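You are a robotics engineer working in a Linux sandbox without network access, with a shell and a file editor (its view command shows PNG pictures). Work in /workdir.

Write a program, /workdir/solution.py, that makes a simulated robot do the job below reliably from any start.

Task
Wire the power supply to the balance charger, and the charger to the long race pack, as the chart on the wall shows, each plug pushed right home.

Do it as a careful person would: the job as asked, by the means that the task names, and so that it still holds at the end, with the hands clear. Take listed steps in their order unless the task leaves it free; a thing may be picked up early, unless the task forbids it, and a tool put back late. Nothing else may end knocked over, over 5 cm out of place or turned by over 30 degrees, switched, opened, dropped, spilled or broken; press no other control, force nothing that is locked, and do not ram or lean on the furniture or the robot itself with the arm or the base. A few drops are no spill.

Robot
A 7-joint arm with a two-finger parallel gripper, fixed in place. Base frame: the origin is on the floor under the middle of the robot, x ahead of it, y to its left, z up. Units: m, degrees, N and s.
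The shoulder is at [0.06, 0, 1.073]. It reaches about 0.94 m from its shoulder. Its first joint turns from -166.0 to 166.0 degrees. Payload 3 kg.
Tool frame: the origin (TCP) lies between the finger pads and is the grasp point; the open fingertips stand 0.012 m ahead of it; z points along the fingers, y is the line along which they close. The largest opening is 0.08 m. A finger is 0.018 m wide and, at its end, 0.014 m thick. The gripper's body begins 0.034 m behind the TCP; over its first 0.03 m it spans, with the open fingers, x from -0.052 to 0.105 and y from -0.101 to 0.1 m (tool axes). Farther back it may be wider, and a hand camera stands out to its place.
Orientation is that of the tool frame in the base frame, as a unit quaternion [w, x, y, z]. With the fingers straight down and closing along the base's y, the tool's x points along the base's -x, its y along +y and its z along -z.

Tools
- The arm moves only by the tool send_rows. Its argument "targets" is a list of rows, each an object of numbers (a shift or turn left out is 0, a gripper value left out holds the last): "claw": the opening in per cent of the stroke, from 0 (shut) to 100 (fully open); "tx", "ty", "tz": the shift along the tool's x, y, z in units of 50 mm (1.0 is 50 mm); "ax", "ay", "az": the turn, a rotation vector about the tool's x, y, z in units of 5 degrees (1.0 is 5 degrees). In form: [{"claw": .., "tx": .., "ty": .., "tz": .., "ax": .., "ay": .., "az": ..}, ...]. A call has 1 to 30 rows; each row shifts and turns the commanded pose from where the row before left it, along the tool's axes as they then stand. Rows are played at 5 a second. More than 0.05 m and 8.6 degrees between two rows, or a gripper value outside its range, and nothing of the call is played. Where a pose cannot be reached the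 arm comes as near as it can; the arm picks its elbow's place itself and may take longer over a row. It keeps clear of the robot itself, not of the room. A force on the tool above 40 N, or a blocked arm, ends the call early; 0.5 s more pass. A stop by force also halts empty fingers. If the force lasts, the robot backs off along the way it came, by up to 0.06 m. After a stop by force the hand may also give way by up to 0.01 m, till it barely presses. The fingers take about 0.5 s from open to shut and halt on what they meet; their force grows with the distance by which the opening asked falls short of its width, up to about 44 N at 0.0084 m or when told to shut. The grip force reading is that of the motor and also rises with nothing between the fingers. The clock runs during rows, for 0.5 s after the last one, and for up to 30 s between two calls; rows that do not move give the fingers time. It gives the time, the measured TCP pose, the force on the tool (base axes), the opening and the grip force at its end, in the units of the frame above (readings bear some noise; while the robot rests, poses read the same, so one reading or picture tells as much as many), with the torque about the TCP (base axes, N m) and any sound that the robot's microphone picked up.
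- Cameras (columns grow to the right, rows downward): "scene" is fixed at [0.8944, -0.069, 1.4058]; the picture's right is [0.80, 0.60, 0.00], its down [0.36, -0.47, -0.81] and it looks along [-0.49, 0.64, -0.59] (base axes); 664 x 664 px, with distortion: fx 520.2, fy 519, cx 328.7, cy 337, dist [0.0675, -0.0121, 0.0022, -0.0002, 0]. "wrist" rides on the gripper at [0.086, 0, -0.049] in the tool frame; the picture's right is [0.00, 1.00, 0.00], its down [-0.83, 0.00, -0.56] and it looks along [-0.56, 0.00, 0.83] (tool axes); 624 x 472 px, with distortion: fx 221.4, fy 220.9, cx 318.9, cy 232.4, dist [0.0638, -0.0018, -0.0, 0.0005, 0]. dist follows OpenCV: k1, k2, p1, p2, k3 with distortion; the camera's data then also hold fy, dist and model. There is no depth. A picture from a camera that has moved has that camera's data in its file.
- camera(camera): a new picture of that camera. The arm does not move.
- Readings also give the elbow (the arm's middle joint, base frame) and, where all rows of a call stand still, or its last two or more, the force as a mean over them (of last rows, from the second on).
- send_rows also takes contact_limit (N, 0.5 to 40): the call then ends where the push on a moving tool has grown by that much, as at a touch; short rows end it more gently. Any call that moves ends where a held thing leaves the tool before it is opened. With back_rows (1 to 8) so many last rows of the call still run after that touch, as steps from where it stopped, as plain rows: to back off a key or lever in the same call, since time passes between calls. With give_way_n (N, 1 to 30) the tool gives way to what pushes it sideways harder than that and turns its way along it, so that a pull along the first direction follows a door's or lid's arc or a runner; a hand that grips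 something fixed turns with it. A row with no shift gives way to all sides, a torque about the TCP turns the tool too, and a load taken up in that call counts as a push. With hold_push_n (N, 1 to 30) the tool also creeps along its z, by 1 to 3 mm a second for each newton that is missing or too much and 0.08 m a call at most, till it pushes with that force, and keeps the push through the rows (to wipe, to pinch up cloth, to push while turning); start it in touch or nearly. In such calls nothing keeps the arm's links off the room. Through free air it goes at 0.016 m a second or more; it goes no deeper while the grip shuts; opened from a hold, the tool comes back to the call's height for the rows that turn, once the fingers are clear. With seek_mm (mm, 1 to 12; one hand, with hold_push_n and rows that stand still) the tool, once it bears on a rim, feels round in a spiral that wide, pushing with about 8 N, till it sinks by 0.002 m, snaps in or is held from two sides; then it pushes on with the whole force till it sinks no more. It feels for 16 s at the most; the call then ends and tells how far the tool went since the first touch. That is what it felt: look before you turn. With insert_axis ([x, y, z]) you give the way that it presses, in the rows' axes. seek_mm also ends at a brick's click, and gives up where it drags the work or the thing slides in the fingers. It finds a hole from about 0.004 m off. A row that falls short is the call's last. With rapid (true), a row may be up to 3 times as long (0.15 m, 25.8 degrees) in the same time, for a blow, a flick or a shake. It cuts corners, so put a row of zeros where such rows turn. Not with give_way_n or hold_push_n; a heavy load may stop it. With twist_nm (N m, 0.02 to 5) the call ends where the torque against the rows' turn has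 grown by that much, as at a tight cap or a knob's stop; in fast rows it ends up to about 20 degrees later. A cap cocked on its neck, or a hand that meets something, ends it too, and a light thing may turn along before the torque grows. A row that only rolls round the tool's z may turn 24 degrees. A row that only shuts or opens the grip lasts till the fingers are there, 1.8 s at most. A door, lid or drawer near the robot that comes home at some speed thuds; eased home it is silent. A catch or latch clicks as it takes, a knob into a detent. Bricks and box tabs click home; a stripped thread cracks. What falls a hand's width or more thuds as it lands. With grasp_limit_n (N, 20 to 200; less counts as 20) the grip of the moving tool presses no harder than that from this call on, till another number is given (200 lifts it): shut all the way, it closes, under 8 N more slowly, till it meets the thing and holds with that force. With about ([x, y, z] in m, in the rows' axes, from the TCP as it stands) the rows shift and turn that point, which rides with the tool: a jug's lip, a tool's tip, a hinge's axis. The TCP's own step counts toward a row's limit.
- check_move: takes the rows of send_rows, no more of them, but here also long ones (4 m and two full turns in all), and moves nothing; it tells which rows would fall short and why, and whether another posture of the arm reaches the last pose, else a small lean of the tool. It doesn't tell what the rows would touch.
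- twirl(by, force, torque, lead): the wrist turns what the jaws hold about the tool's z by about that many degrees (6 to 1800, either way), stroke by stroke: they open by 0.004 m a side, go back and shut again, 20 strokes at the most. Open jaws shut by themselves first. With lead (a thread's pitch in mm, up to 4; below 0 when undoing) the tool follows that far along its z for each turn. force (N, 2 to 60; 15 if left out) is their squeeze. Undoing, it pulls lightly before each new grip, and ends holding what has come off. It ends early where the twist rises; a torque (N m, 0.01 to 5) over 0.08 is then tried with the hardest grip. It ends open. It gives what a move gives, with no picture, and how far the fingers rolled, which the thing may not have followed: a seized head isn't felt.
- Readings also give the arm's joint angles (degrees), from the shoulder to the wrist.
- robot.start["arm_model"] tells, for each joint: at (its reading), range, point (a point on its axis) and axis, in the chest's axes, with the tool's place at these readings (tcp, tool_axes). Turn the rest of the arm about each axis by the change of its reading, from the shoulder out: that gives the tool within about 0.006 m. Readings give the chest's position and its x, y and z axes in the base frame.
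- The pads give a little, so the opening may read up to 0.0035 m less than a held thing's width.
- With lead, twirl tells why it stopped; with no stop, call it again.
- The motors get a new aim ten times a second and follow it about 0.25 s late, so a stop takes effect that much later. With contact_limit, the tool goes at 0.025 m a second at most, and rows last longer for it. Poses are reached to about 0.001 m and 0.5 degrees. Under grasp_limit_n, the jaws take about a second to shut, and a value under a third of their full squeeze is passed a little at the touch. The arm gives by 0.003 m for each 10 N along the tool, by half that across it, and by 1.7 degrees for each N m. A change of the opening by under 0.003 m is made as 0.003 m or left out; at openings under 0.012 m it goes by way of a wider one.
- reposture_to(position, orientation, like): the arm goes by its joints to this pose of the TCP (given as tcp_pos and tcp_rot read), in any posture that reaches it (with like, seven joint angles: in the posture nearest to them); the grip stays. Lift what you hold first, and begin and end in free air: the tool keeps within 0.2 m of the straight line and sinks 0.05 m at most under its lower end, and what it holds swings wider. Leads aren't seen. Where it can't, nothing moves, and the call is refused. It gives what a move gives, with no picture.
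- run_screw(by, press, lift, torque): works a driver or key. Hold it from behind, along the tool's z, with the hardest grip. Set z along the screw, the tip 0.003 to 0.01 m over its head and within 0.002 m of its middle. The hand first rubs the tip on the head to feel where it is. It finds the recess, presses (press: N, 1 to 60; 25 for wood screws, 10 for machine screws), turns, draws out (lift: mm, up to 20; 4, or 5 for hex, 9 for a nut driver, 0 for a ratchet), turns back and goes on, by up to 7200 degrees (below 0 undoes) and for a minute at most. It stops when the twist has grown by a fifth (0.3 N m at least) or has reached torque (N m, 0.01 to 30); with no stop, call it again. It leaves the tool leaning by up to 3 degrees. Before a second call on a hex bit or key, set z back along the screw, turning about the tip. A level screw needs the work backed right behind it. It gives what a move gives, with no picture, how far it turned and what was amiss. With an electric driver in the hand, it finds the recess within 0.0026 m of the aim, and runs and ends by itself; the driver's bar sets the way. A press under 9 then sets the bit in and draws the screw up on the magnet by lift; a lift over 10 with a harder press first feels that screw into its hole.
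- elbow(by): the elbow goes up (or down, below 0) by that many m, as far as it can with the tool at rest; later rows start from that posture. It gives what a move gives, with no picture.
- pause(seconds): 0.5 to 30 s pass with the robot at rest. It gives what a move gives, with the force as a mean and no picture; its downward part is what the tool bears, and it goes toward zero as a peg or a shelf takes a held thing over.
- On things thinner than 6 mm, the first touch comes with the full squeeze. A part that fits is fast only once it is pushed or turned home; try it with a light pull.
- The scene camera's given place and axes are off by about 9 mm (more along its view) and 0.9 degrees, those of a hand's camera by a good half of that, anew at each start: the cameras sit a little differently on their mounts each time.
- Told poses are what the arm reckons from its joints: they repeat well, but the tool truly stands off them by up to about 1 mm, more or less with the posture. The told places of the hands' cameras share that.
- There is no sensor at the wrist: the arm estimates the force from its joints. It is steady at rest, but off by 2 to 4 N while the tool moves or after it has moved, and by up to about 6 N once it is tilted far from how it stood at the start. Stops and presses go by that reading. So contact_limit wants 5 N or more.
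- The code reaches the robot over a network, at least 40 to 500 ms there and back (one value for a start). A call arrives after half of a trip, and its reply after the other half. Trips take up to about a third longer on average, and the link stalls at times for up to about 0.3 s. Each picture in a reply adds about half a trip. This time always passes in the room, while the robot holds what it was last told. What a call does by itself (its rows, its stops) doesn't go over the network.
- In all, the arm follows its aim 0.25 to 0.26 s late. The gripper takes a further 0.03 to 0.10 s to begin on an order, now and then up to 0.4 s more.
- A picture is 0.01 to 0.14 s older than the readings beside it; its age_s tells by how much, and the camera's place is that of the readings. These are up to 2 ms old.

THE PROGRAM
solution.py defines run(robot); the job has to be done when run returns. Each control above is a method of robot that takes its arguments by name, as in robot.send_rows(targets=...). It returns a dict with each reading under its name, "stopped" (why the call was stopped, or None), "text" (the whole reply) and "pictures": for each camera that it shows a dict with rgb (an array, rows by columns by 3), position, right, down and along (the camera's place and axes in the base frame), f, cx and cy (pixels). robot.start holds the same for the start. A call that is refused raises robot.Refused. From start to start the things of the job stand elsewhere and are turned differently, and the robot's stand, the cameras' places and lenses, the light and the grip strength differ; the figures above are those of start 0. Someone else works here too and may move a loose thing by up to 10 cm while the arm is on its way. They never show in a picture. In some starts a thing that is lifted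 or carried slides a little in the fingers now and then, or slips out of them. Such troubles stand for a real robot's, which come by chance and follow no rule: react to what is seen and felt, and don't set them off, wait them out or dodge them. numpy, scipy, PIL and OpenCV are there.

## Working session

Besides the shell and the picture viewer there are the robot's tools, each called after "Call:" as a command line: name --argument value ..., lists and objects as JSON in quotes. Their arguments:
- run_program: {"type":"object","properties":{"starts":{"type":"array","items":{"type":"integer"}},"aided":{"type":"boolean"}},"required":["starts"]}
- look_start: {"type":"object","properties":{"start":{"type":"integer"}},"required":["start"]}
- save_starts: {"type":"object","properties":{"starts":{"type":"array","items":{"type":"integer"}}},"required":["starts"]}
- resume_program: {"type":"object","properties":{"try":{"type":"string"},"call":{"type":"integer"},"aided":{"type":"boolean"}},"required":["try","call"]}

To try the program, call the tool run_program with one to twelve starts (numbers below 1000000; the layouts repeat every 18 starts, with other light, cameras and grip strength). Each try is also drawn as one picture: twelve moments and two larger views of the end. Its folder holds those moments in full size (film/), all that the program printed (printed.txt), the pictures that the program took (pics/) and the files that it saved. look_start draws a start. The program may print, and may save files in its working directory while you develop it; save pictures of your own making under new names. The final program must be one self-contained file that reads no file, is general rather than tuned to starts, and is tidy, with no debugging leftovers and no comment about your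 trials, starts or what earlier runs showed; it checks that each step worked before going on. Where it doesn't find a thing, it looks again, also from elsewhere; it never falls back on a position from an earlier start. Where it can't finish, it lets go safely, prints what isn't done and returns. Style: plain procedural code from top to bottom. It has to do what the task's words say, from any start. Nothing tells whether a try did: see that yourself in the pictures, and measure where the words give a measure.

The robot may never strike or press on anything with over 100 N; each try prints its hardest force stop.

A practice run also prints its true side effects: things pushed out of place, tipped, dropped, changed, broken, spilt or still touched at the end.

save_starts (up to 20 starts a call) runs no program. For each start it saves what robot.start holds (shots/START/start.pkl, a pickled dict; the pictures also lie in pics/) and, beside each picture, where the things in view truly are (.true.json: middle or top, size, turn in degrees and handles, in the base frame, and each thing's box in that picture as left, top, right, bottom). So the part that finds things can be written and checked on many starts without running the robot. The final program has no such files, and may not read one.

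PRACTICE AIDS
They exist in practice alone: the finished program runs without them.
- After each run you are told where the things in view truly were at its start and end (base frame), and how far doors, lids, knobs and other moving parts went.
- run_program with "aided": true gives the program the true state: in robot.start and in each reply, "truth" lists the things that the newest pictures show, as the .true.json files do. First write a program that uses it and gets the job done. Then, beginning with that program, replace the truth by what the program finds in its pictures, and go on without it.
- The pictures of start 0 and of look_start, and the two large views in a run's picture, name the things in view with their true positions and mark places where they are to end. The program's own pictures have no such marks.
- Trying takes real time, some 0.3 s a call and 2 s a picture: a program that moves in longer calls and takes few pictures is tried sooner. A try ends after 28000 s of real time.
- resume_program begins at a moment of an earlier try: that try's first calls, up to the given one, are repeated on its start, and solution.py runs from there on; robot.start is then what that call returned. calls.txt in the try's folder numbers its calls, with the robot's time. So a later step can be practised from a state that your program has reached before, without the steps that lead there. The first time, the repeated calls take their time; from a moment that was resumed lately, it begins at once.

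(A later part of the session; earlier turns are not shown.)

Call:
run_program --starts '[342,343,344,345,346,350,351,352,353,354,355,357]'

```text
start 342: the program ran to its end; ended at 1209 s after 493 calls; force stops 1, the hardest at 40 N; side effects: none; picture: runs/040_start342/film.png
truly, at the start (base frame, m): red charging lead middle [0.129, 0.648, 0.753]; red lead plug middle [0.158, 0.759, 0.755], turned -37.0 degrees; red lead plug middle [0.226, 0.708, 0.755], turned -37.0 degrees; black charging lead middle [0.187, 0.458, 0.751]; black lead plug middle [0.261, 0.544, 0.755], turned -62.0 degrees; black lead plug middle [0.3, 0.47, 0.755], turned -62.0 degrees; red charging lead middle [0.358, 0.414, 0.753]; red lead plug middle [0.347, 0.528, 0.755], turned -16.0 degrees; red lead plug middle [0.428, 0.505, 0.755], turned -16.0 degrees; white charging lead middle [0.505, 0.354, 0.753]; white lead plug middle [0.554, 0.453, 0.755], turned -48.0 degrees; white lead plug middle [0.61, 0.391, 0.755], turned -48.0 degrees; black charging lead middle [0.438, 0.273, 0.753]; black lead plug middle [0.528, 0.343, 0.756], turned -74.0 degrees; black lead plug middle [0.552, 0.262, 0.755], turned -74.0 degrees
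truly, at the end (base frame, m): red charging lead middle [0.252, 0.646, 0.772]; red lead plug middle [0.268, 0.77, 0.792], turned -45.0 degrees; red lead plug middle [0.376, 0.661, 0.792], turned -45.0 degrees; black charging lead middle [0.279, 0.618, 0.773]; black lead plug middle [0.296, 0.741, 0.792], turned -45.0 degrees; black lead plug middle [0.403, 0.635, 0.792], turned -45.0 degrees; red charging lead middle [0.452, 0.454, 0.771]; red lead plug middle [0.451, 0.586, 0.792], turned -45.0 degrees; red lead plug middle [0.586, 0.451, 0.792], turned -45.0 degrees; white charging lead middle [0.492, 0.405, 0.774]; white lead plug middle [0.502, 0.53, 0.792], turned -45.0 degrees; white lead plug middle [0.615, 0.417, 0.792], turned -45.0 degrees; black charging lead middle [0.506, 0.416, 0.778]; black lead plug middle [0.478, 0.56, 0.792], turned -45.0 degrees; black lead plug middle [0.649, 0.388, 0.792], turned -45.0 degrees
All five leads are plugged in as the chart shows.

start 343: the program ran to its end; ended at 1064 s after 466 calls; force stops 0; side effects: none; picture: runs/040_start343/film.png
truly, at the start (base frame, m): red charging lead middle [-0.045, 0.617, 0.753]; red lead plug middle [0.035, 0.697, 0.755], turned -67.0 degrees; red lead plug middle [0.068, 0.62, 0.755], turned -67.0 degrees; black charging lead middle [0.045, 0.514, 0.752]; black lead plug middle [0.134, 0.586, 0.755], turned -73.0 degrees; black lead plug middle [0.159, 0.505, 0.755], turned -73.0 degrees; red charging lead middle [0.177, 0.516, 0.756]; red lead plug middle [0.174, 0.634, 0.755], turned -51.0 degrees; red lead plug middle [0.227, 0.569, 0.755], turned -51.0 degrees; white charging lead middle [0.386, 0.27, 0.753]; white lead plug middle [0.39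, 0.381, 0.755], turned -24.0 degrees; white lead plug middle [0.466, 0.346, 0.755], turned -24.0 degrees; black charging lead middle [0.483, 0.224, 0.753]; black lead plug middle [0.534, 0.326, 0.755], turned -48.0 degrees; black lead plug middle [0.59, 0.263, 0.755], turned -48.0 degrees
truly, at the end (base frame, m): red charging lead middle [0.146, 0.611, 0.773]; red lead plug middle [0.162, 0.734, 0.792], turned -45.0 degrees; red lead plug middle [0.27, 0.626, 0.792], turned -45.0 degrees; black charging lead middle [0.174, 0.583, 0.771]; black lead plug middle [0.19, 0.706, 0.792], turned -45.0 degrees; black lead plug middle [0.297, 0.599, 0.792], turned -45.0 degrees; red charging lead middle [0.364, 0.41, 0.778]; red lead plug middle [0.345, 0.551, 0.792], turned -45.0 degrees; red lead plug middle [0.48, 0.416, 0.792], turned -45.0 degrees; white charging lead middle [0.386, 0.372, 0.77]; white lead plug middle [0.396, 0.495, 0.792], turned -45.0 degrees; white lead plug middle [0.509, 0.382, 0.792], turned -45.0 degrees; black charging lead middle [0.4, 0.381, 0.779]; black lead plug middle [0.372, 0.524, 0.792], turned -45.0 degrees; black lead plug middle [0.543, 0.353, 0.792], turned -45.0 degrees
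All five leads are plugged in as the chart shows.

start 344: the program ran to its end; ended at 929 s after 414 calls; force stops 0; side effects: none; picture: runs/040_start344/film.png
truly, at the start (base frame, m): red charging lead middle [0.023, 0.589, 0.752]; red lead plug middle [0.116, 0.655, 0.755], turned -76.0 degrees; red lead plug middle [0.136, 0.573, 0.755], turned -76.0 degrees; black charging lead middle [0.162, 0.523, 0.753]; black lead plug middle [0.262, 0.578, 0.755], turned -83.0 degrees; black lead plug middle [0.272, 0.495, 0.755], turned -83.0 degrees; red charging lead middle [0.293, 0.501, 0.756]; red lead plug middle [0.318, 0.617, 0.755], turned -64.0 degrees; red lead plug middle [0.355, 0.541, 0.755], turned -64.0 degrees; white charging lead middle [0.352, 0.307, 0.753]; white lead plug middle [0.447, 0.363, 0.755], turned -82.0 degrees; white lead plug middle [0.459, 0.28, 0.755], turned -82.0 degrees; black charging lead middle [0.517, 0.209, 0.753]; black lead plug middle [0.612, 0.273, 0.755], turned -77.0 degrees; black lead plug middle [0.63, 0.191, 0.755], turned -77.0 degrees
truly, at the end (base frame, m): red charging lead middle [0.252, 0.575, 0.773]; red lead plug middle [0.268, 0.699, 0.792], turned -45.0 degrees; red lead plug middle [0.376, 0.591, 0.792], turned -45.0 degrees; black charging lead middle [0.28, 0.548, 0.772]; black lead plug middle [0.296, 0.671, 0.792], turned -45.0 degrees; black lead plug middle [0.403, 0.564, 0.792], turned -45.0 degrees; red charging lead middle [0.471, 0.375, 0.781]; red lead plug middle [0.451, 0.516, 0.792], turned -45.0 degrees; red lead plug middle [0.586, 0.381, 0.792], turned -45.0 degrees; white charging lead middle [0.492, 0.336, 0.77]; white lead plug middle [0.502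, 0.46, 0.792], turned -45.0 degrees; white lead plug middle [0.615, 0.346, 0.792], turned -45.0 degrees; black charging lead middle [0.505, 0.345, 0.779]; black lead plug middle [0.478, 0.489, 0.792], turned -45.0 degrees; black lead plug middle [0.649, 0.317, 0.792], turned -45.0 degrees
All five leads are plugged in as the chart shows.

start 345: the program ran to its end; ended at 1041 s after 466 calls; force stops 0; side effects: none; picture: runs/040_start345/film.png
truly, at the start (base frame, m): red charging lead middle [0.092, 0.575, 0.752]; red lead plug middle [0.127, 0.688, 0.755], turned -33.0 degrees; red lead plug middle [0.179, 0.637, 0.755], turned -32.0 degrees; black charging lead middle [0.21, 0.56, 0.753]; black lead plug middle [0.294, 0.637, 0.755], turned -69.0 degrees; black lead plug middle [0.324, 0.558, 0.755], turned -69.0 degrees; red charging lead middle [0.347, 0.413, 0.753]; red lead plug middle [0.36, 0.525, 0.755], turned -26.0 degrees; red lead plug middle [0.435, 0.487, 0.756], turned -30.0 degrees; white charging lead middle [0.45, 0.396, 0.753]; white lead plug middle [0.545, 0.452, 0.755], turned -81.0 degrees; white lead plug middle [0.558, 0.369, 0.755], turned -81.0 degrees; black charging lead middle [0.511, 0.182, 0.752]; black lead plug middle [0.534, 0.293, 0.755], turned -34.0 degrees; black lead plug middle [0.604, 0.247, 0.755], turned -33.0 degrees
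truly, at the end (base frame, m): red charging lead middle [0.287, 0.611, 0.773]; red lead plug middle [0.303, 0.734, 0.792], turned -45.0 degrees; red lead plug middle [0.411, 0.626, 0.792], turned -45.0 degrees; black charging lead middle [0.315, 0.583, 0.772]; black lead plug middle [0.331, 0.706, 0.792], turned -45.0 degrees; black lead plug middle [0.438, 0.599, 0.792], turned -45.0 degrees; red charging lead middle [0.487, 0.417, 0.774]; red lead plug middle [0.486, 0.551, 0.792], turned -45.0 degrees; red lead plug middle [0.621, 0.416, 0.792], turned -45.0 degrees; white charging lead middle [0.527, 0.373, 0.771]; white lead plug middle [0.538, 0.495, 0.792], turned -45.0 degrees; white lead plug middle [0.651, 0.382, 0.792], turned -45.0 degrees; black charging lead middle [0.54, 0.38, 0.781]; black lead plug middle [0.513, 0.524, 0.792], turned -45.0 degrees; black lead plug middle [0.685, 0.353, 0.792], turned -45.0 degrees
All five leads are plugged in as the chart shows.

start 346: the program ran to its end; ended at 1331 s after 523 calls; force stops 1, the hardest at 40 N; side effects: none; picture: runs/040_start346/film.png
truly, at the start (base frame, m): red charging lead middle [0.416, 0.511, 0.753]; red lead plug middle [0.516, 0.566, 0.755], turned -83.0 degrees; red lead plug middle [0.526, 0.482, 0.755], turned -83.0 degrees; black charging lead middle [0.438, 0.408, 0.753]; black lead plug middle [0.55, 0.388, 0.755], turned -122.0 degrees; black lead plug middle [0.506, 0.316, 0.755], turned -122.0 degrees; red charging lead middle [0.388, 0.17, 0.753]; red lead plug middle [0.484, 0.232, 0.755], turned -79.0 degrees; red lead plug middle [0.5, 0.149, 0.755], turned -79.0 degrees; white charging lead middle [0.379, 0.066, 0.753]; white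 lead plug middle [0.474, 0.112, 0.755], turned -90.0 degrees; white lead plug middle [0.489, 0.028, 0.755], turned -87.0 degrees; black charging lead middle [0.37, 0.044, 0.753]; black lead plug middle [0.483, 0.062, 0.755], turned -102.0 degrees; black lead plug middle [0.463, -0.02, 0.755], turned -103.0 degrees
truly, at the end (base frame, m): red charging lead middle [0.484, 0.379, 0.774]; red lead plug middle [0.583, 0.455, 0.792], turned -90.0 degrees; red lead plug middle [0.583, 0.302, 0.792], turned -90.0 degrees; black charging lead middle [0.485, 0.341, 0.771]; black lead plug middle [0.583, 0.415, 0.792], turned -90.0 degrees; black lead plug middle [0.583, 0.264, 0.792], turned -90.0 degrees; red charging lead middle [0.489, 0.1, 0.776]; red lead plug middle [0.583, 0.196, 0.792], turned -90.0 degrees; red lead plug middle [0.583, 0.005, 0.792], turned -90.0 degrees; white charging lead middle [0.486, 0.04, 0.771]; white lead plug middle [0.58, 0.12, 0.792], turned -90.0 degrees; white lead plug middle [0.58, -0.04, 0.792], turned -90.0 degrees; black charging lead middle [0.503, 0.037, 0.776]; black lead plug middle [0.583, 0.158, 0.792], turned -90.0 degrees; black lead plug middle [0.583, -0.085, 0.792], turned -90.0 degrees
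All five leads are plugged in as the chart shows.

start 350: the program ran to its end; ended at 1243 s after 522 calls; force stops 1, the hardest at 40 N; side effects: none; picture: runs/040_start350/film.png
truly, at the start (base frame, m): red charging lead middle [-0.006, 0.67, 0.752]; red lead plug middle [0.081, 0.744, 0.755], turned -71.0 degrees; red lead plug middle [0.108, 0.664, 0.755], turned -71.0 degrees; black charging lead middle [0.221, 0.466, 0.752]; black lead plug middle [0.23, 0.579, 0.755], turned -26.0 degrees; black lead plug middle [0.305, 0.543, 0.755], turned -26.0 degrees; red charging lead middle [0.261, 0.537, 0.753]; red lead plug middle [0.301, 0.648, 0.755], turned -49.0 degrees; red lead plug middle [0.357, 0.585, 0.755], turned -49.0 degrees; white charging lead middle [0.378, 0.391, 0.753]; white lead plug middle [0.382, 0.502, 0.755], turned -24.0 degrees; white lead plug middle [0.458, 0.467, 0.755], turned -24.0 degrees; black charging lead middle [0.505, 0.272, 0.753]; black lead plug middle [0.565, 0.368, 0.755], turned -53.0 degrees; black lead plug middle [0.615, 0.301, 0.755], turned -53.0 degrees
truly, at the end (base frame, m): red charging lead middle [0.217, 0.682, 0.772]; red lead plug middle [0.232, 0.805, 0.792], turned -45.0 degrees; red lead plug middle [0.34, 0.697, 0.792], turned -45.0 degrees; black charging lead middle [0.244, 0.653, 0.773]; black lead plug middle [0.261, 0.777, 0.792], turned -45.0 degrees; black lead plug middle [0.367, 0.67, 0.792], turned -45.0 degrees; red charging lead middle [0.422, 0.484, 0.775]; red lead plug middle [0.415, 0.622, 0.792], turned -45.0 degrees; red lead plug middle [0.55, 0.487, 0.792], turned -45.0 degrees; white charging lead middle [0.457, 0.443, 0.771]; white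 lead plug middle [0.467, 0.566, 0.792], turned -45.0 degrees; white lead plug middle [0.58, 0.453, 0.792], turned -45.0 degrees; black charging lead middle [0.469, 0.451, 0.781]; black lead plug middle [0.442, 0.595, 0.792], turned -45.0 degrees; black lead plug middle [0.614, 0.423, 0.792], turned -45.0 degrees
All five leads are plugged in as the chart shows.

start 351: the program ran to its end; ended at 1511 s after 670 calls; force stops 1, the hardest at 40 N; side effects: none; picture: runs/040_start351/film.png
truly, at the start (base frame, m): red charging lead middle [0.112, 0.545, 0.753]; red lead plug middle [0.142, 0.655, 0.755], turned -37.0 degrees; red lead plug middle [0.209, 0.604, 0.755], turned -37.0 degrees; black charging lead middle [0.241, 0.451, 0.753]; black lead plug middle [0.255, 0.564, 0.755], turned -29.0 degrees; black lead plug middle [0.329, 0.524, 0.755], turned -29.0 degrees; red charging lead middle [0.441, 0.3, 0.753]; red lead plug middle [0.479, 0.406, 0.755], turned -39.0 degrees; red lead plug middle [0.544, 0.353, 0.755], turned -39.0 degrees; white charging lead middle [0.465, 0.29, 0.753]; white lead plug middle [0.515, 0.389, 0.755], turned -49.0 degrees; white lead plug middle [0.57, 0.326, 0.755], turned -49.0 degrees; black charging lead middle [0.402, 0.182, 0.752]; black lead plug middle [0.485, 0.261, 0.755], turned -68.0 degrees; black lead plug middle [0.516, 0.182, 0.755], turned -68.0 degrees; teal club t-shirt middle [0.817, -0.022, 0.798], its own corners (two of the hem, then the upper outer ends) [[0.889, -0.083, 0.757], [0.796, -0.028, 0.756], [0.965, 0.013, 0.766], [0.824, -0.113, 0.755]], the middle of its top edge [0.762, 0.08, 0.758], 12% lying open
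truly, at the end (base frame, m): red charging lead middle [0.287, 0.54, 0.773]; red lead plug middle [0.303, 0.664, 0.792], turned -45.0 degrees; red lead plug middle [0.411, 0.555, 0.792], turned -45.0 degrees; black charging lead middle [0.315, 0.512, 0.772]; black lead plug middle [0.331, 0.635, 0.792], turned -45.0 degrees; black lead plug middle [0.438, 0.529, 0.792], turned -45.0 degrees; red charging lead middle [0.487, 0.349, 0.771]; red lead plug middle [0.486, 0.48, 0.792], turned -45.0 degrees; red lead plug middle [0.621, 0.345, 0.792], turned -45.0 degrees; white charging lead middle [0.526, 0.304, 0.77]; white lead plug middle [0.538, 0.424, 0.792], turned -44.0 degrees; white lead plug middle [0.651, 0.311, 0.792], turned -45.0 degrees; black charging lead middle [0.541, 0.31, 0.779]; black lead plug middle [0.513, 0.454, 0.792], turned -45.0 degrees; black lead plug middle [0.685, 0.282, 0.792], turned -45.0 degrees
All five leads are plugged in as the chart shows.

start 352: the program ran to its end; ended at 1211 s after 466 calls; force stops 0; side effects: none; picture: runs/040_start352/film.png
truly, at the start (base frame, m): red charging lead middle [0.065, 0.674, 0.753]; red lead plug middle [0.07, 0.787, 0.755], turned -24.0 degrees; red lead plug middle [0.147, 0.753, 0.755], turned -24.0 degrees; black charging lead middle [0.187, 0.588, 0.753]; black lead plug middle [0.231, 0.693, 0.755], turned -44.0 degrees; black lead plug middle [0.291, 0.634, 0.755], turned -44.0 degrees; red charging lead middle [0.226, 0.442, 0.754]; red lead plug middle [0.268, 0.552, 0.755], turned -39.0 degrees; red lead plug middle [0.317, 0.496, 0.755], turned -36.0 degrees; white charging lead middle [0.276, 0.375, 0.753]; white lead plug middle [0.344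, 0.452, 0.755], turned -64.0 degrees; white lead plug middle [0.39, 0.392, 0.755], turned -63.0 degrees; black charging lead middle [0.492, 0.212, 0.753]; black lead plug middle [0.519, 0.323, 0.755], turned -35.0 degrees; black lead plug middle [0.588, 0.274, 0.755], turned -35.0 degrees; teal club t-shirt middle [0.711, 0.084, 0.798], its own corners (two of the hem, then the upper outer ends) [[0.783, 0.024, 0.757], [0.69, 0.078, 0.756], [0.859, 0.119, 0.766], [0.718, -0.007, 0.755]], the middle of its top edge [0.656, 0.186, 0.758], 12% lying open
truly, at the end (base frame, m): red charging lead middle [0.182, 0.646, 0.772]; red lead plug middle [0.197, 0.77, 0.792], turned -46.0 degrees; red lead plug middle [0.305, 0.662, 0.792], turned -45.0 degrees; black charging lead middle [0.209, 0.619, 0.772]; black lead plug middle [0.225, 0.741, 0.792], turned -45.0 degrees; black lead plug middle [0.332, 0.635, 0.792], turned -45.0 degrees; red charging lead middle [0.379, 0.455, 0.776]; red lead plug middle [0.38, 0.587, 0.792], turned -45.0 degrees; red lead plug middle [0.515, 0.451, 0.792], turned -45.0 degrees; white charging lead middle [0.421, 0.408, 0.771]; white lead plug middle [0.432, 0.531, 0.792], turned -45.0 degrees; white lead plug middle [0.545, 0.418, 0.792], turned -46.0 degrees; black charging lead middle [0.435, 0.416, 0.78]; black lead plug middle [0.407, 0.56, 0.792], turned -45.0 degrees; black lead plug middle [0.579, 0.388, 0.792], turned -45.0 degrees
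All five leads are plugged in as the chart shows.

start 353: the program ran to its end; ended at 984 s after 469 calls; force stops 1, the hardest at 40 N; side effects: none; picture: runs/040_start353/film.png
truly, at the start (base frame, m): red charging lead middle [0.123, 0.632, 0.753]; red lead plug middle [0.14, 0.745, 0.755], turned -30.0 degrees; red lead plug middle [0.213, 0.702, 0.755], turned -30.0 degrees; black charging lead middle [0.213, 0.552, 0.753]; black lead plug middle [0.246, 0.661, 0.755], turned -39.0 degrees; black lead plug middle [0.312, 0.608, 0.755], turned -39.0 degrees; red charging lead middle [0.286, 0.427, 0.753]; red lead plug middle [0.341, 0.528, 0.755], turned -49.0 degrees; red lead plug middle [0.394, 0.462, 0.755], turned -52.0 degrees; white charging lead middle [0.307, 0.339, 0.754]; white lead plug middle [0.393, 0.4, 0.755], turned -78.0 degrees; white lead plug middle [0.421, 0.325, 0.755], turned -76.0 degrees; black charging lead middle [0.557, 0.217, 0.753]; black lead plug middle [0.614, 0.315, 0.755], turned -52.0 degrees; black lead plug middle [0.666, 0.249, 0.755], turned -52.0 degrees
truly, at the end (base frame, m): red charging lead middle [0.216, 0.611, 0.774]; red lead plug middle [0.232, 0.734, 0.792], turned -45.0 degrees; red lead plug middle [0.34, 0.626, 0.792], turned -45.0 degrees; black charging lead middle [0.245, 0.581, 0.771]; black lead plug middle [0.26, 0.706, 0.792], turned -44.0 degrees; black lead plug middle [0.367, 0.599, 0.792], turned -45.0 degrees; red charging lead middle [0.418, 0.417, 0.771]; red lead plug middle [0.415, 0.551, 0.792], turned -45.0 degrees; red lead plug middle [0.55, 0.416, 0.792], turned -45.0 degrees; white charging lead middle [0.456, 0.372, 0.77]; white lead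 plug middle [0.467, 0.495, 0.792], turned -44.0 degrees; white lead plug middle [0.58, 0.382, 0.792], turned -45.0 degrees; black charging lead middle [0.47, 0.381, 0.78]; black lead plug middle [0.442, 0.524, 0.792], turned -45.0 degrees; black lead plug middle [0.614, 0.352, 0.792], turned -45.0 degrees
All five leads are plugged in as the chart shows.

start 354: the program ran to its end; ended at 1281 s after 587 calls; force stops 0; side effects: none; picture: runs/040_start354/film.png
truly, at the start (base frame, m): red charging lead middle [-0.008, 0.654, 0.753]; red lead plug middle [0.074, 0.732, 0.755], turned -68.0 degrees; red lead plug middle [0.106, 0.654, 0.755], turned -68.0 degrees; black charging lead middle [0.21, 0.534, 0.753]; black lead plug middle [0.216, 0.647, 0.755], turned -25.0 degrees; black lead plug middle [0.292, 0.612, 0.755], turned -25.0 degrees; red charging lead middle [0.275, 0.414, 0.753]; red lead plug middle [0.312, 0.522, 0.755], turned -41.0 degrees; red lead plug middle [0.376, 0.467, 0.755], turned -41.0 degrees; white charging lead middle [0.413, 0.289, 0.752]; white lead plug middle [0.431, 0.39, 0.755], turned -23.0 degrees; white lead plug middle [0.508, 0.357, 0.755], turned -23.0 degrees; black charging lead middle [0.434, 0.192, 0.752]; black lead plug middle [0.48, 0.296, 0.755], turned -45.0 degrees; black lead plug middle [0.539, 0.237, 0.755], turned -45.0 degrees
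truly, at the end (base frame, m): red charging lead middle [0.218, 0.61, 0.772]; red lead plug middle [0.232, 0.734, 0.792], turned -45.0 degrees; red lead plug middle [0.34, 0.626, 0.792], turned -46.0 degrees; black charging lead middle [0.245, 0.582, 0.771]; black lead plug middle [0.261, 0.706, 0.792], turned -45.0 degrees; black lead plug middle [0.367, 0.599, 0.792], turned -45.0 degrees; red charging lead middle [0.416, 0.417, 0.774]; red lead plug middle [0.415, 0.551, 0.792], turned -45.0 degrees; red lead plug middle [0.55, 0.416, 0.792], turned -45.0 degrees; white charging lead middle [0.45, 0.382, 0.771]; white lead plug middle [0.467, 0.495, 0.792], turned -45.0 degrees; white lead plug middle [0.58, 0.382, 0.792], turned -45.0 degrees; black charging lead middle [0.469, 0.382, 0.781]; black lead plug middle [0.442, 0.524, 0.792], turned -45.0 degrees; black lead plug middle [0.614, 0.352, 0.792], turned -46.0 degrees
All five leads are plugged in as the chart shows.

start 355: the program ran to its end; ended at 1210 s after 520 calls; force stops 0; side effects: none; picture: runs/040_start355/film.png
truly, at the start (base frame, m): red charging lead middle [-0.032, 0.522, 0.751]; red lead plug middle [0.026, 0.62, 0.755], turned -52.0 degrees; red lead plug middle [0.077, 0.554, 0.755], turned -52.0 degrees; black charging lead middle [0.135, 0.51, 0.753]; black lead plug middle [0.181, 0.609, 0.755], turned -46.0 degrees; black lead plug middle [0.239, 0.562, 0.755], turned -45.0 degrees; red charging lead middle [0.156, 0.504, 0.753]; red lead plug middle [0.223, 0.6, 0.755], turned -57.0 degrees; red lead plug middle [0.264, 0.526, 0.755], turned -52.0 degrees; white charging lead middle [0.29, 0.352, 0.753]; white lead plug middle [0.302,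 0.462, 0.755], turned -29.0 degrees; white lead plug middle [0.376, 0.422, 0.755], turned -29.0 degrees; black charging lead middle [0.299, 0.259, 0.753]; black lead plug middle [0.39, 0.328, 0.755], turned -73.0 degrees; black lead plug middle [0.411, 0.247, 0.755], turned -75.0 degrees
truly, at the end (base frame, m): red charging lead middle [0.181, 0.575, 0.773]; red lead plug middle [0.197, 0.699, 0.792], turned -45.0 degrees; red lead plug middle [0.305, 0.591, 0.792], turned -45.0 degrees; black charging lead middle [0.209, 0.547, 0.772]; black lead plug middle [0.225, 0.671, 0.792], turned -45.0 degrees; black lead plug middle [0.332, 0.564, 0.792], turned -45.0 degrees; red charging lead middle [0.381, 0.383, 0.773]; red lead plug middle [0.38, 0.516, 0.792], turned -45.0 degrees; red lead plug middle [0.515, 0.381, 0.792], turned -45.0 degrees; white charging lead middle [0.422, 0.336, 0.772]; white lead plug middle [0.432, 0.46, 0.792], turned -45.0 degrees; white lead plug middle [0.545, 0.347, 0.792], turned -45.0 degrees; black charging lead middle [0.436, 0.346, 0.776]; black lead plug middle [0.407, 0.489, 0.792], turned -45.0 degrees; black lead plug middle [0.579, 0.317, 0.792], turned -45.0 degrees
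All five leads are plugged in as the chart shows.

start 357: the program ran to its end; ended at 1320 s after 550 calls; force stops 2, the hardest at 40 N; side effects: none; picture: runs/040_start357/film.png
truly, at the start (base frame, m): red charging lead middle [-0.09, 0.624, 0.752]; red lead plug middle [-0.008, 0.703, 0.755], turned -68.0 degrees; red lead plug middle [0.024, 0.625, 0.755], turned -68.0 degrees; black charging lead middle [0.096, 0.611, 0.753]; black lead plug middle [0.191, 0.673, 0.755], turned -79.0 degrees; black lead plug middle [0.208, 0.59, 0.755], turned -79.0 degrees; red charging lead middle [0.243, 0.439, 0.753]; red lead plug middle [0.276, 0.548, 0.755], turned -39.0 degrees; red lead plug middle [0.342, 0.496, 0.755], turned -39.0 degrees; white charging lead middle [0.348, 0.309, 0.753]; white lead plug middle [0.375, 0.417, 0.755], turned -36.0 degrees; white lead plug middle [0.442, 0.367, 0.755], turned -36.0 degrees; black charging lead middle [0.303, 0.216, 0.752]; black lead plug middle [0.347, 0.32, 0.756], turned -45.0 degrees; black lead plug middle [0.408, 0.262, 0.755], turned -45.0 degrees; teal club t-shirt middle [0.676, 0.049, 0.798], its own corners (two of the hem, then the upper outer ends) [[0.748, -0.012, 0.757], [0.655, 0.043, 0.756], [0.824, 0.084, 0.766], [0.682, -0.042, 0.755]], the middle of its top edge [0.62, 0.15, 0.758], 12% lying open
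truly, at the end (base frame, m): red charging lead middle [0.145, 0.611, 0.773]; red lead plug middle [0.161, 0.734, 0.792], turned -46.0 degrees; red lead plug middle [0.27, 0.626, 0.792], turned -45.0 degrees; black charging lead middle [0.174, 0.583, 0.772]; black lead plug middle [0.19, 0.706, 0.792], turned -45.0 degrees; black lead plug middle [0.297, 0.599, 0.792], turned -45.0 degrees; red charging lead middle [0.345, 0.418, 0.774]; red lead plug middle [0.345, 0.551, 0.792], turned -45.0 degrees; red lead plug middle [0.48, 0.416, 0.792], turned -45.0 degrees; white charging lead middle [0.386, 0.372, 0.771]; white lead plug middle [0.396, 0.495, 0.792], turned -45.0 degrees; white lead plug middle [0.509, 0.382, 0.792], turned -45.0 degrees; black charging lead middle [0.399, 0.38, 0.781]; black lead plug middle [0.372, 0.524, 0.792], turned -45.0 degrees; black lead plug middle [0.543, 0.353, 0.792], turned -45.0 degrees
All five leads are plugged in as the chart shows.
```

```bash
cd /workdir && for d in runs/040_*; do echo ${d:14} $(grep '^END' $d/dev.txt | cut -d' ' -f4-); done; grep -h 'stop.*force on\|stop.*40' runs/040_*/dev.txt | cut -c1-140 | head -30
```

```text
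342 R0 R0 dw3 db1 B1 B1 dw3 R2 dw3 R2 B4 B4 W3 W3
343 dr2 B1 B1 R0 R0 W3 W3 db4 B4 B4 dr2 R2 R2
344 dr2 B1 B1 R0 R0 W3 W3 - - B4 B4 R2 R2
345 dw3 dr2 B1 B1 R0 R0 db4 W3 W3 R2 R2 B4 B4
346 B1 B1 dr2 dr0 R0 R0 dw3 UNTWIST dw3 B4 B4 W3 W3 R2 dr2 UNTWIST R2
350 dr2 R0 R0 dr2 dr2 db1 dw3 B1 B1 W3 W3 R2 R2 B4 B4
351 B1 B1 R0 R0 dr2 dw3 MISSINGw dw3 NOTAKE dw3 R2 tw3 dw3 dw3 dw3 dr2 R2 dw3 W3 W3 B4 B4
352 db1 dr2 B1 B1 R0 R0 W3 W3 R2 dr2 R2 B4 B4
353 B1 B1 NOTAKE R0x R0 dr0 R0 W3 W3 R2 db4 R2 B4 - - B4
354 db1 dw3 dr2 B1 B1 R0 R0 db4 W3 tw3 W3 R2 R2 LAY B4x B4 LAY B4x B4
355 dr2 dr2 B1 dr2 B1 R0 R0 dw3 B4 B4 dw3 R2 R2 W3 W3
357 tb1 dr2 B1 B1 R0 R0 dw3 dw3 W3 db4 db4 UNTWIST W3 R2 R2 B4 B4
    stop t615 p-163,-278,15 tilt8.0 w11.8 F-1,1,2 j-4,-10 row 5: the force on the tool passe
    stop t119 p-224,-96,14 tilt-2.3 w1.9 F0,-1,1 j-35,22 row 1: the force on the tool passe
    stop t423 p-145,-127,24 tilt7.6 w10.7 F-0,1,3 j-42,19 row 5: the force on the tool chang
    stop t621 p-201,-336,24 tilt5.3 w12.0 F-0,-1,4 j7,6 row 7: the force on the tool chang
    stop t1182 p-191,-482,13 tilt2.9 w9.0 F-0,1,1 j-7,14 row 1: the force on the tool passe
    stop t942 p-12,-385,58 tilt3.7 w17.4 F0,4,4 j-20,34 row 1: the force on the tool chang
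    stop t943 p-12,-379,58 tilt3.4 w29.3 F-2,8,2 j-20,34 row 1: the force on the tool chang
    stop t944 p-12,-381,62 tilt3.3 w29.8 F-1,5,3 j-20,35 row 1: the force on the tool chang
    stop t1040 p-176,-166,23 tilt8.0 w9.7 F-1,0,3 j-21,4 row 8: the force on the tool chang
    stop t1178 p-156,-347,21 tilt8.1 w9.7 F1,1,1 j-19,6 row 8: the force on the tool chang
    stop t118 p-84,126,14 tilt7.7 w1.6 F-1,-1,1 j-29,32 row 1: the force on the tool passe
    stop t891 p-216,-301,14 tilt6.4 w2.0 F2,0,0 j-92,26 row 2: the force on the tool passe
```

```bash
cd /workdir && sed -n 20,80p runs/040_start351/dev.txt | cut -c1-170; cat my/seq.py | head -40; python3 my/seq.py "040_start351:5-16" "y0=0.1,y1=-0.56,S=560"
```

```text
MAP 4 t279 real45 r0:6 r2:5 b1:11<0 b4:14 w3:9<2<4 min0.54 
  order r0 r2 w3 b4 ready True ['-124,249,6,74,0 room18 leaves50 skew0']
  take True dz-0.4 t305 p-129,232,14 tilt2.3 w11.1 F1,-1,2 j-5,23 
  inhand 0.0 8.0 w11.1 
    press True t322 p-16,153,50 tilt6.3 w10.9 F-2,-0,1 j5,34 row 3: it sank and bears again, or
  R0 ('supply', '+')
MAP 5 t344 real175 r0:8 r2:5 b1:12<0 b4:13 w3:9<2<4 min0.54 
  order r2 w3 b4 ready False ['-49,-236,6,5,0 room5 leaves5 skew0', '-57,-153,6,5,0 room5 leaves4 skew0']
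  take True dz0.6 t387 p-197,-160,14 tilt7.3 w2.3 F-1,0,2 j32,2 
  dr2 n8 at -198,-161,14,23 to -276,-116,14,23 room1.0 gain1.3
MAP 6 t415 real90 r0:8 r2:5 b1:12<0 b4:14 w3:9<2<4 min0.60 
  order r2 w3 b4 ready False ['-122,-218,6,349,0 room2 leaves32 skew0', '-138,-124,6,352,0 room33 leaves13 skew-0']
  take True dz0.6 t458 p-117,-271,14 tilt8.3 w2.3 F2,-1,0 j21,10 
  dw3 n18 at -117,-271,14,-2 to -78,-416,14,-2 room13.2 gain1.1
  MISSINGw
MAP 7 t517 real113 r0:8 r2:4 b1:12<0 b4:14 w3:15<2<4 min0.30 
  order r2 b4 w3 ready False ['-135,-121,6,3,0 room33 leaves0 skew0']
  take True dz0.1 t551 p-64,-194,14 tilt7.8 w9.9 F0,-2,3 j13,15 
  dw3 n1 at -64,-193,14,10 to -100,-328,14,10 room9.1 gain2.8
MAP 8 t581 real124 r0:8 r2:5 b1:12<0 b4:23 w3:11<2 min0.33 
  order r2 w3 b4 ready False ['-135,-119,6,9,0 room34 leaves2 skew0']
    stop t621 p-201,-336,24 tilt5.3 w12.0 F-0,-1,4 j7,6 row 7: the force on the tool chang
  take False dz101.5 t626 p-202,-336,115 tilt5.3 w12.0 F-0,-1,0 j-2,18 
  dw3 n11 at -203,-336,14,-50 to -248,-414,14,-50 room13.0 gain2.1
MAP 9 t643 real140 r0:8 r2:5 b1:11<0 b4:22 w3:12<2 min0.32 
  order r2 w3 b4 ready False ['-135,-120,6,9,0 room34 leaves1 skew0']
  take True dz0.4 t680 p-153,-122,15 tilt8.0 w10.9 F-0,-2,0 j4,4 
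  inhand 0.0 8.5 w10.9 
    press True t697 p-18,-106,51 tilt6.5 w10.9 F-2,-1,-0 j2,25 row 3: it sank and bears again, or
  R2 ('charger', 'OUT +')
MAP 10 t720 real67 r0:8 r2:6 b1:12<0 b4:13 w3:14<2<4 min0.41 
  order r2 w3 b4 ready False []
  take True dz0.0 t759 p-146,-362,14 tilt7.8 w2.3 F1,-0,0 j15,12 
  tw3 n15 at -146,-363,14,1 to -146,-433,14,79 room11.1 gain2.3
MAP 11 t787 real116 r0:8 r2:6 b1:13<0 b4:15<3 w3:11<2<4 min0.49 
  order r2 w3 b4 ready False []
  take True dz0.4 t830 p-115,-331,14 tilt7.6 w1.5 F1,1,1 j-7,14 
  dw3 n19 at -116,-332,14,12 to -136,-297,14,12 room9.8 gain1.9
MAP 12 t856 real134 r0:8 r2:6<3 b1:11<0 b4:12<3 w3:8 min0.54 
  order r2 w3 b4 ready False []
  take True dz-0.7 t900 p-132,-306,14 tilt8.1 w1.7 F1,-2,0 j-10,10 
  dw3 n19 at -132,-306,15,5 to -132,-386,15,5 room4.2 gain2.5
MAP 13 t927 real114 r0:8 r2:5 b1:13<0 b4:12 w3:8 min0.57 
  order r2 w3 b4 ready False []
  take True dz0.6 t971 p-95,-409,14 tilt5.4 w2.1 F-2,-0,0 j-15,27 
  dw3 n19 at -94,-409,14,49 to -82,-457,14,49 room4.5 gain1.5
MAP 14 t997 real61 r0:8 r2:5 b1:12<0 b4:12 w3:8 min0.60 
  order r2 w3 b4 ready False []
  take True dz0.2 t1041 p-152,-290,14 tilt0.6 w2.3 F-0,-0,0 j-24,17 
  dr2 n18 at -152,-291,14,-85 to -227,-161,14,-85 room13.3 gain1.2
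MAP 15 t1073 real45 r0:8 r2:6 b1:13<0 b4:11 w3:8 min0.60 
  order r2 w3 b4 ready True ['-216,-233,6,276,0 room11 leaves50 skew0']
  take True dz0.2 t1101 p-217,-214,15 tilt0.8 w10.9 F0,-2,0 j-9,8 
  inhand 0.0 8.5 w10.9 
    press True t1122 p-18,-297,51 tilt6.6 w10.9 F0,-1,1 j-10,27 row 3: it sank and bears again, or
  R2 ('pack', '+')
MAP 16 t1144 real32 r0:8 r2:8 b1:12<0 b4:11 w3:8 min0.60 
  order w3 b4 ready False ['-74,-365,6,31,0 room17 leaves-12 skew0', '-43,-414,6,49,0 room6 leaves-13 skew10']
    stop t1182 p-191,-482,13 tilt2.9 w9.0 F-0,1,1 j-7,14 row 1: the force on the tool passe
  take True dz-0.1 t1184 p-191,-482,13 tilt2.9 w2.5 F-0,1,1 j-7,14 
  dw3 n11 at -191,-483,14,-67 to -259,-465,14,-67 room10.7 gain2.0
exec(open('my/lg.py').read()+open('src/c_map.py').read()+open('src/d_plan.py').read())
C=dict(red=(255,60,60),black=(60,140,255),white=(255,255,255))
def pic(leads,d=None,S=520,y0=0.36,y1=-0.56):
    px=lambda p:(int((y0-p[1])*S),int((0.015-p[0])*S)); im=np.zeros((int(.39*S),int((y0-y1)*S),3),np.uint8)+25
    cv2.line(im,px((0,1)),px((0,-1)),(90,90,90)); cv2.line(im,px((-.29,1)),px((-.29,-1)),(90,90,90)); im[:,0]=90
    segs=[]
    for l in leads:
        N=lead_line(l); segs+=[((N[i,2]+N[i+1,2])/2,N[i],N[i+1],l.colour,5 if i<5 or i>len(N)-7 else 1+(N[i,2]>0.012)) for i in range(len(N)-1)]
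    for z,a,b,c,w in sorted(segs,key=lambda s:s[0]): cv2.line(im,px(a),px(b),C[c],int(w))
    if d is not None:
        cv2.arrowedLine(im,px(d.pinch.place),px(d.goal),(0,255,0),1); hasattr(d,'after') and cv2.polylines(im,[np.array([px(p) for p in d.after])],False,(200,200,0))
    return im
if __name__=='__main__':
    ims=[];labs=[]; kw=eval('dict(%s)'%sys.argv[2]) if len(sys.argv)>2 else {}
    for a in sys.argv[1].split():
        d,r=a.split(':'); L=pickle.load(open(f'runs/{d}/log.pkl','rb'))[3]; lo,hi=map(int,r.split('-'))
        for e in L:
            if 'leads' in e and lo<=int(e['tag'][:-3])<=hi: ims.append(pic(e['leads'],e.get('drag') or ('pinch' in e and SimpleNamespace(pinch=SimpleNamespace(place=e['pinch'][0]),goal=e['pinch'][0]-0.02*heading(np.radians(e['pinch'][1]))) or None),**kw)); labs.append(d[9:]+' '+e['tag'][:-3]+' '+' '.join('%d<%d'%(LINKS.index(l.link),LINKS.index(k)) for l in e['leads'] for k in l.under))
    sheet(ims,'my/z.png',max(1,1500//ims[0].shape[1]),1,labs)
```

View /workdir/my/z.png

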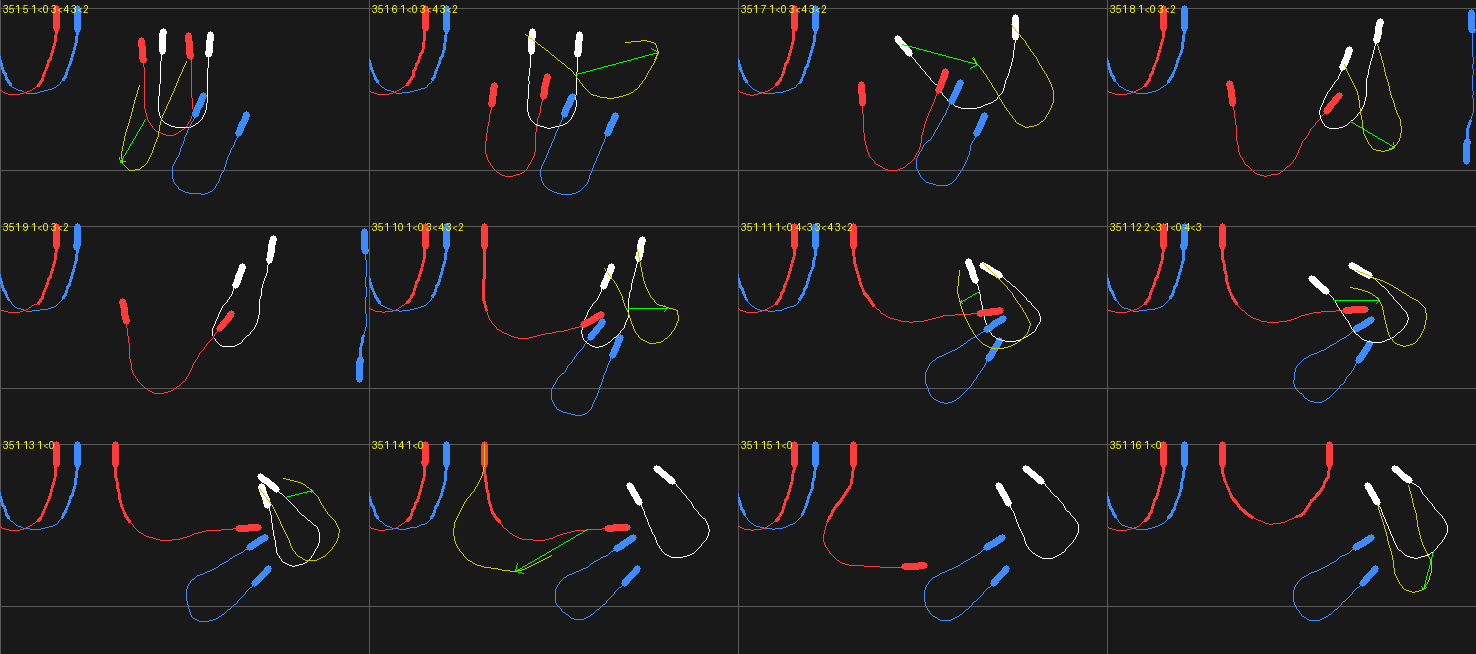

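```bash
cd /workdir && cat my/lg.py; cat my/t_miss.py | head -40
```

```text
import pickle,time,glob,json,sys
sys.path.insert(0,'my')
from sheet import sheet
exec(open('src/a_base.py').read()+open('src/b_survey.py').read())
def getlog(d):
    faces,mount,frame,L=pickle.load(open(f'runs/{d}/log.pkl','rb'))
    for e in L: e['view'].rgb=cv2.imdecode(e['view'].rgb,1)
    return faces,mount,frame,L
exec(open('my/lg.py').read()+open('src/c_map.py').read()+open('src/d_plan.py').read())
d,tag,c=sys.argv[1:4]
faces,mount,frame,L=pickle.load(open(f'runs/{d}/log.pkl','rb')); L=[e for e in L if e['tag']==tag+'map']
for e in L: e['view'].rgb=cv2.imdecode(e['view'].rgb,1); e['view'].hidden=hand_mask(e['view'],e['tool'],e['w'])
job=SimpleNamespace(faces=faces,frame=frame,seated=L[-1]['seated'],visited=[]); ims=[]
for k in range(0,len(L),9):
    V=build_map(job,[e['view'] for e in L[k:k+9]])
    print([((p*[1000,1000,1000,57,57]).round().tolist(),round(float(s),2)) for p,s in find_plugs(V,c)[:7]])
    print([round(l.cost) for l in find_leads(job,V,c)])
    ims.append(np.uint8(255*np.clip(np.dstack([V[c][...,2],V[c][...,3],V['pin'][...,3]]),0,1))[::-1,::-1].copy())
print([(t[0],(t[1]*1000).round().tolist(),round(t[2]*57)) for e in L[:9] for t in e['truth'] if t[0]==c][:4])
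for e in sorted(L[:9],key=lambda e:np.linalg.norm(e['view'].position[:2]-eval(sys.argv[4])))[:2]: ims.append(e['view'].rgb)
sheet(ims,'my/z.png',2,1,['']*len(ims))
```

```bash
cd /workdir && python3 my/t_miss.py 040_start351 8 black "np.array([-0.2,-0.40])"
```

```text
[([-198.0, -349.0, 6.0, 335.0, 0.0], 0.7), ([-277.0, -550.0, 12.0, 180.0, 0.0], 0.51), ([-273.0, -542.0, 26.0, 177.0, 0.0], 0.44), ([-8.0, -551.0, 6.0, 0.0, 0.0], 0.33), ([-218.0, -551.0, 12.0, -2.0, 0.0], 0.29), ([6.0, -551.0, 6.0, 179.0, 0.0], 0.29), ([-209.0, -537.0, 34.0, 2.0, 0.0], 0.26)]
[12, 23]
[]
```

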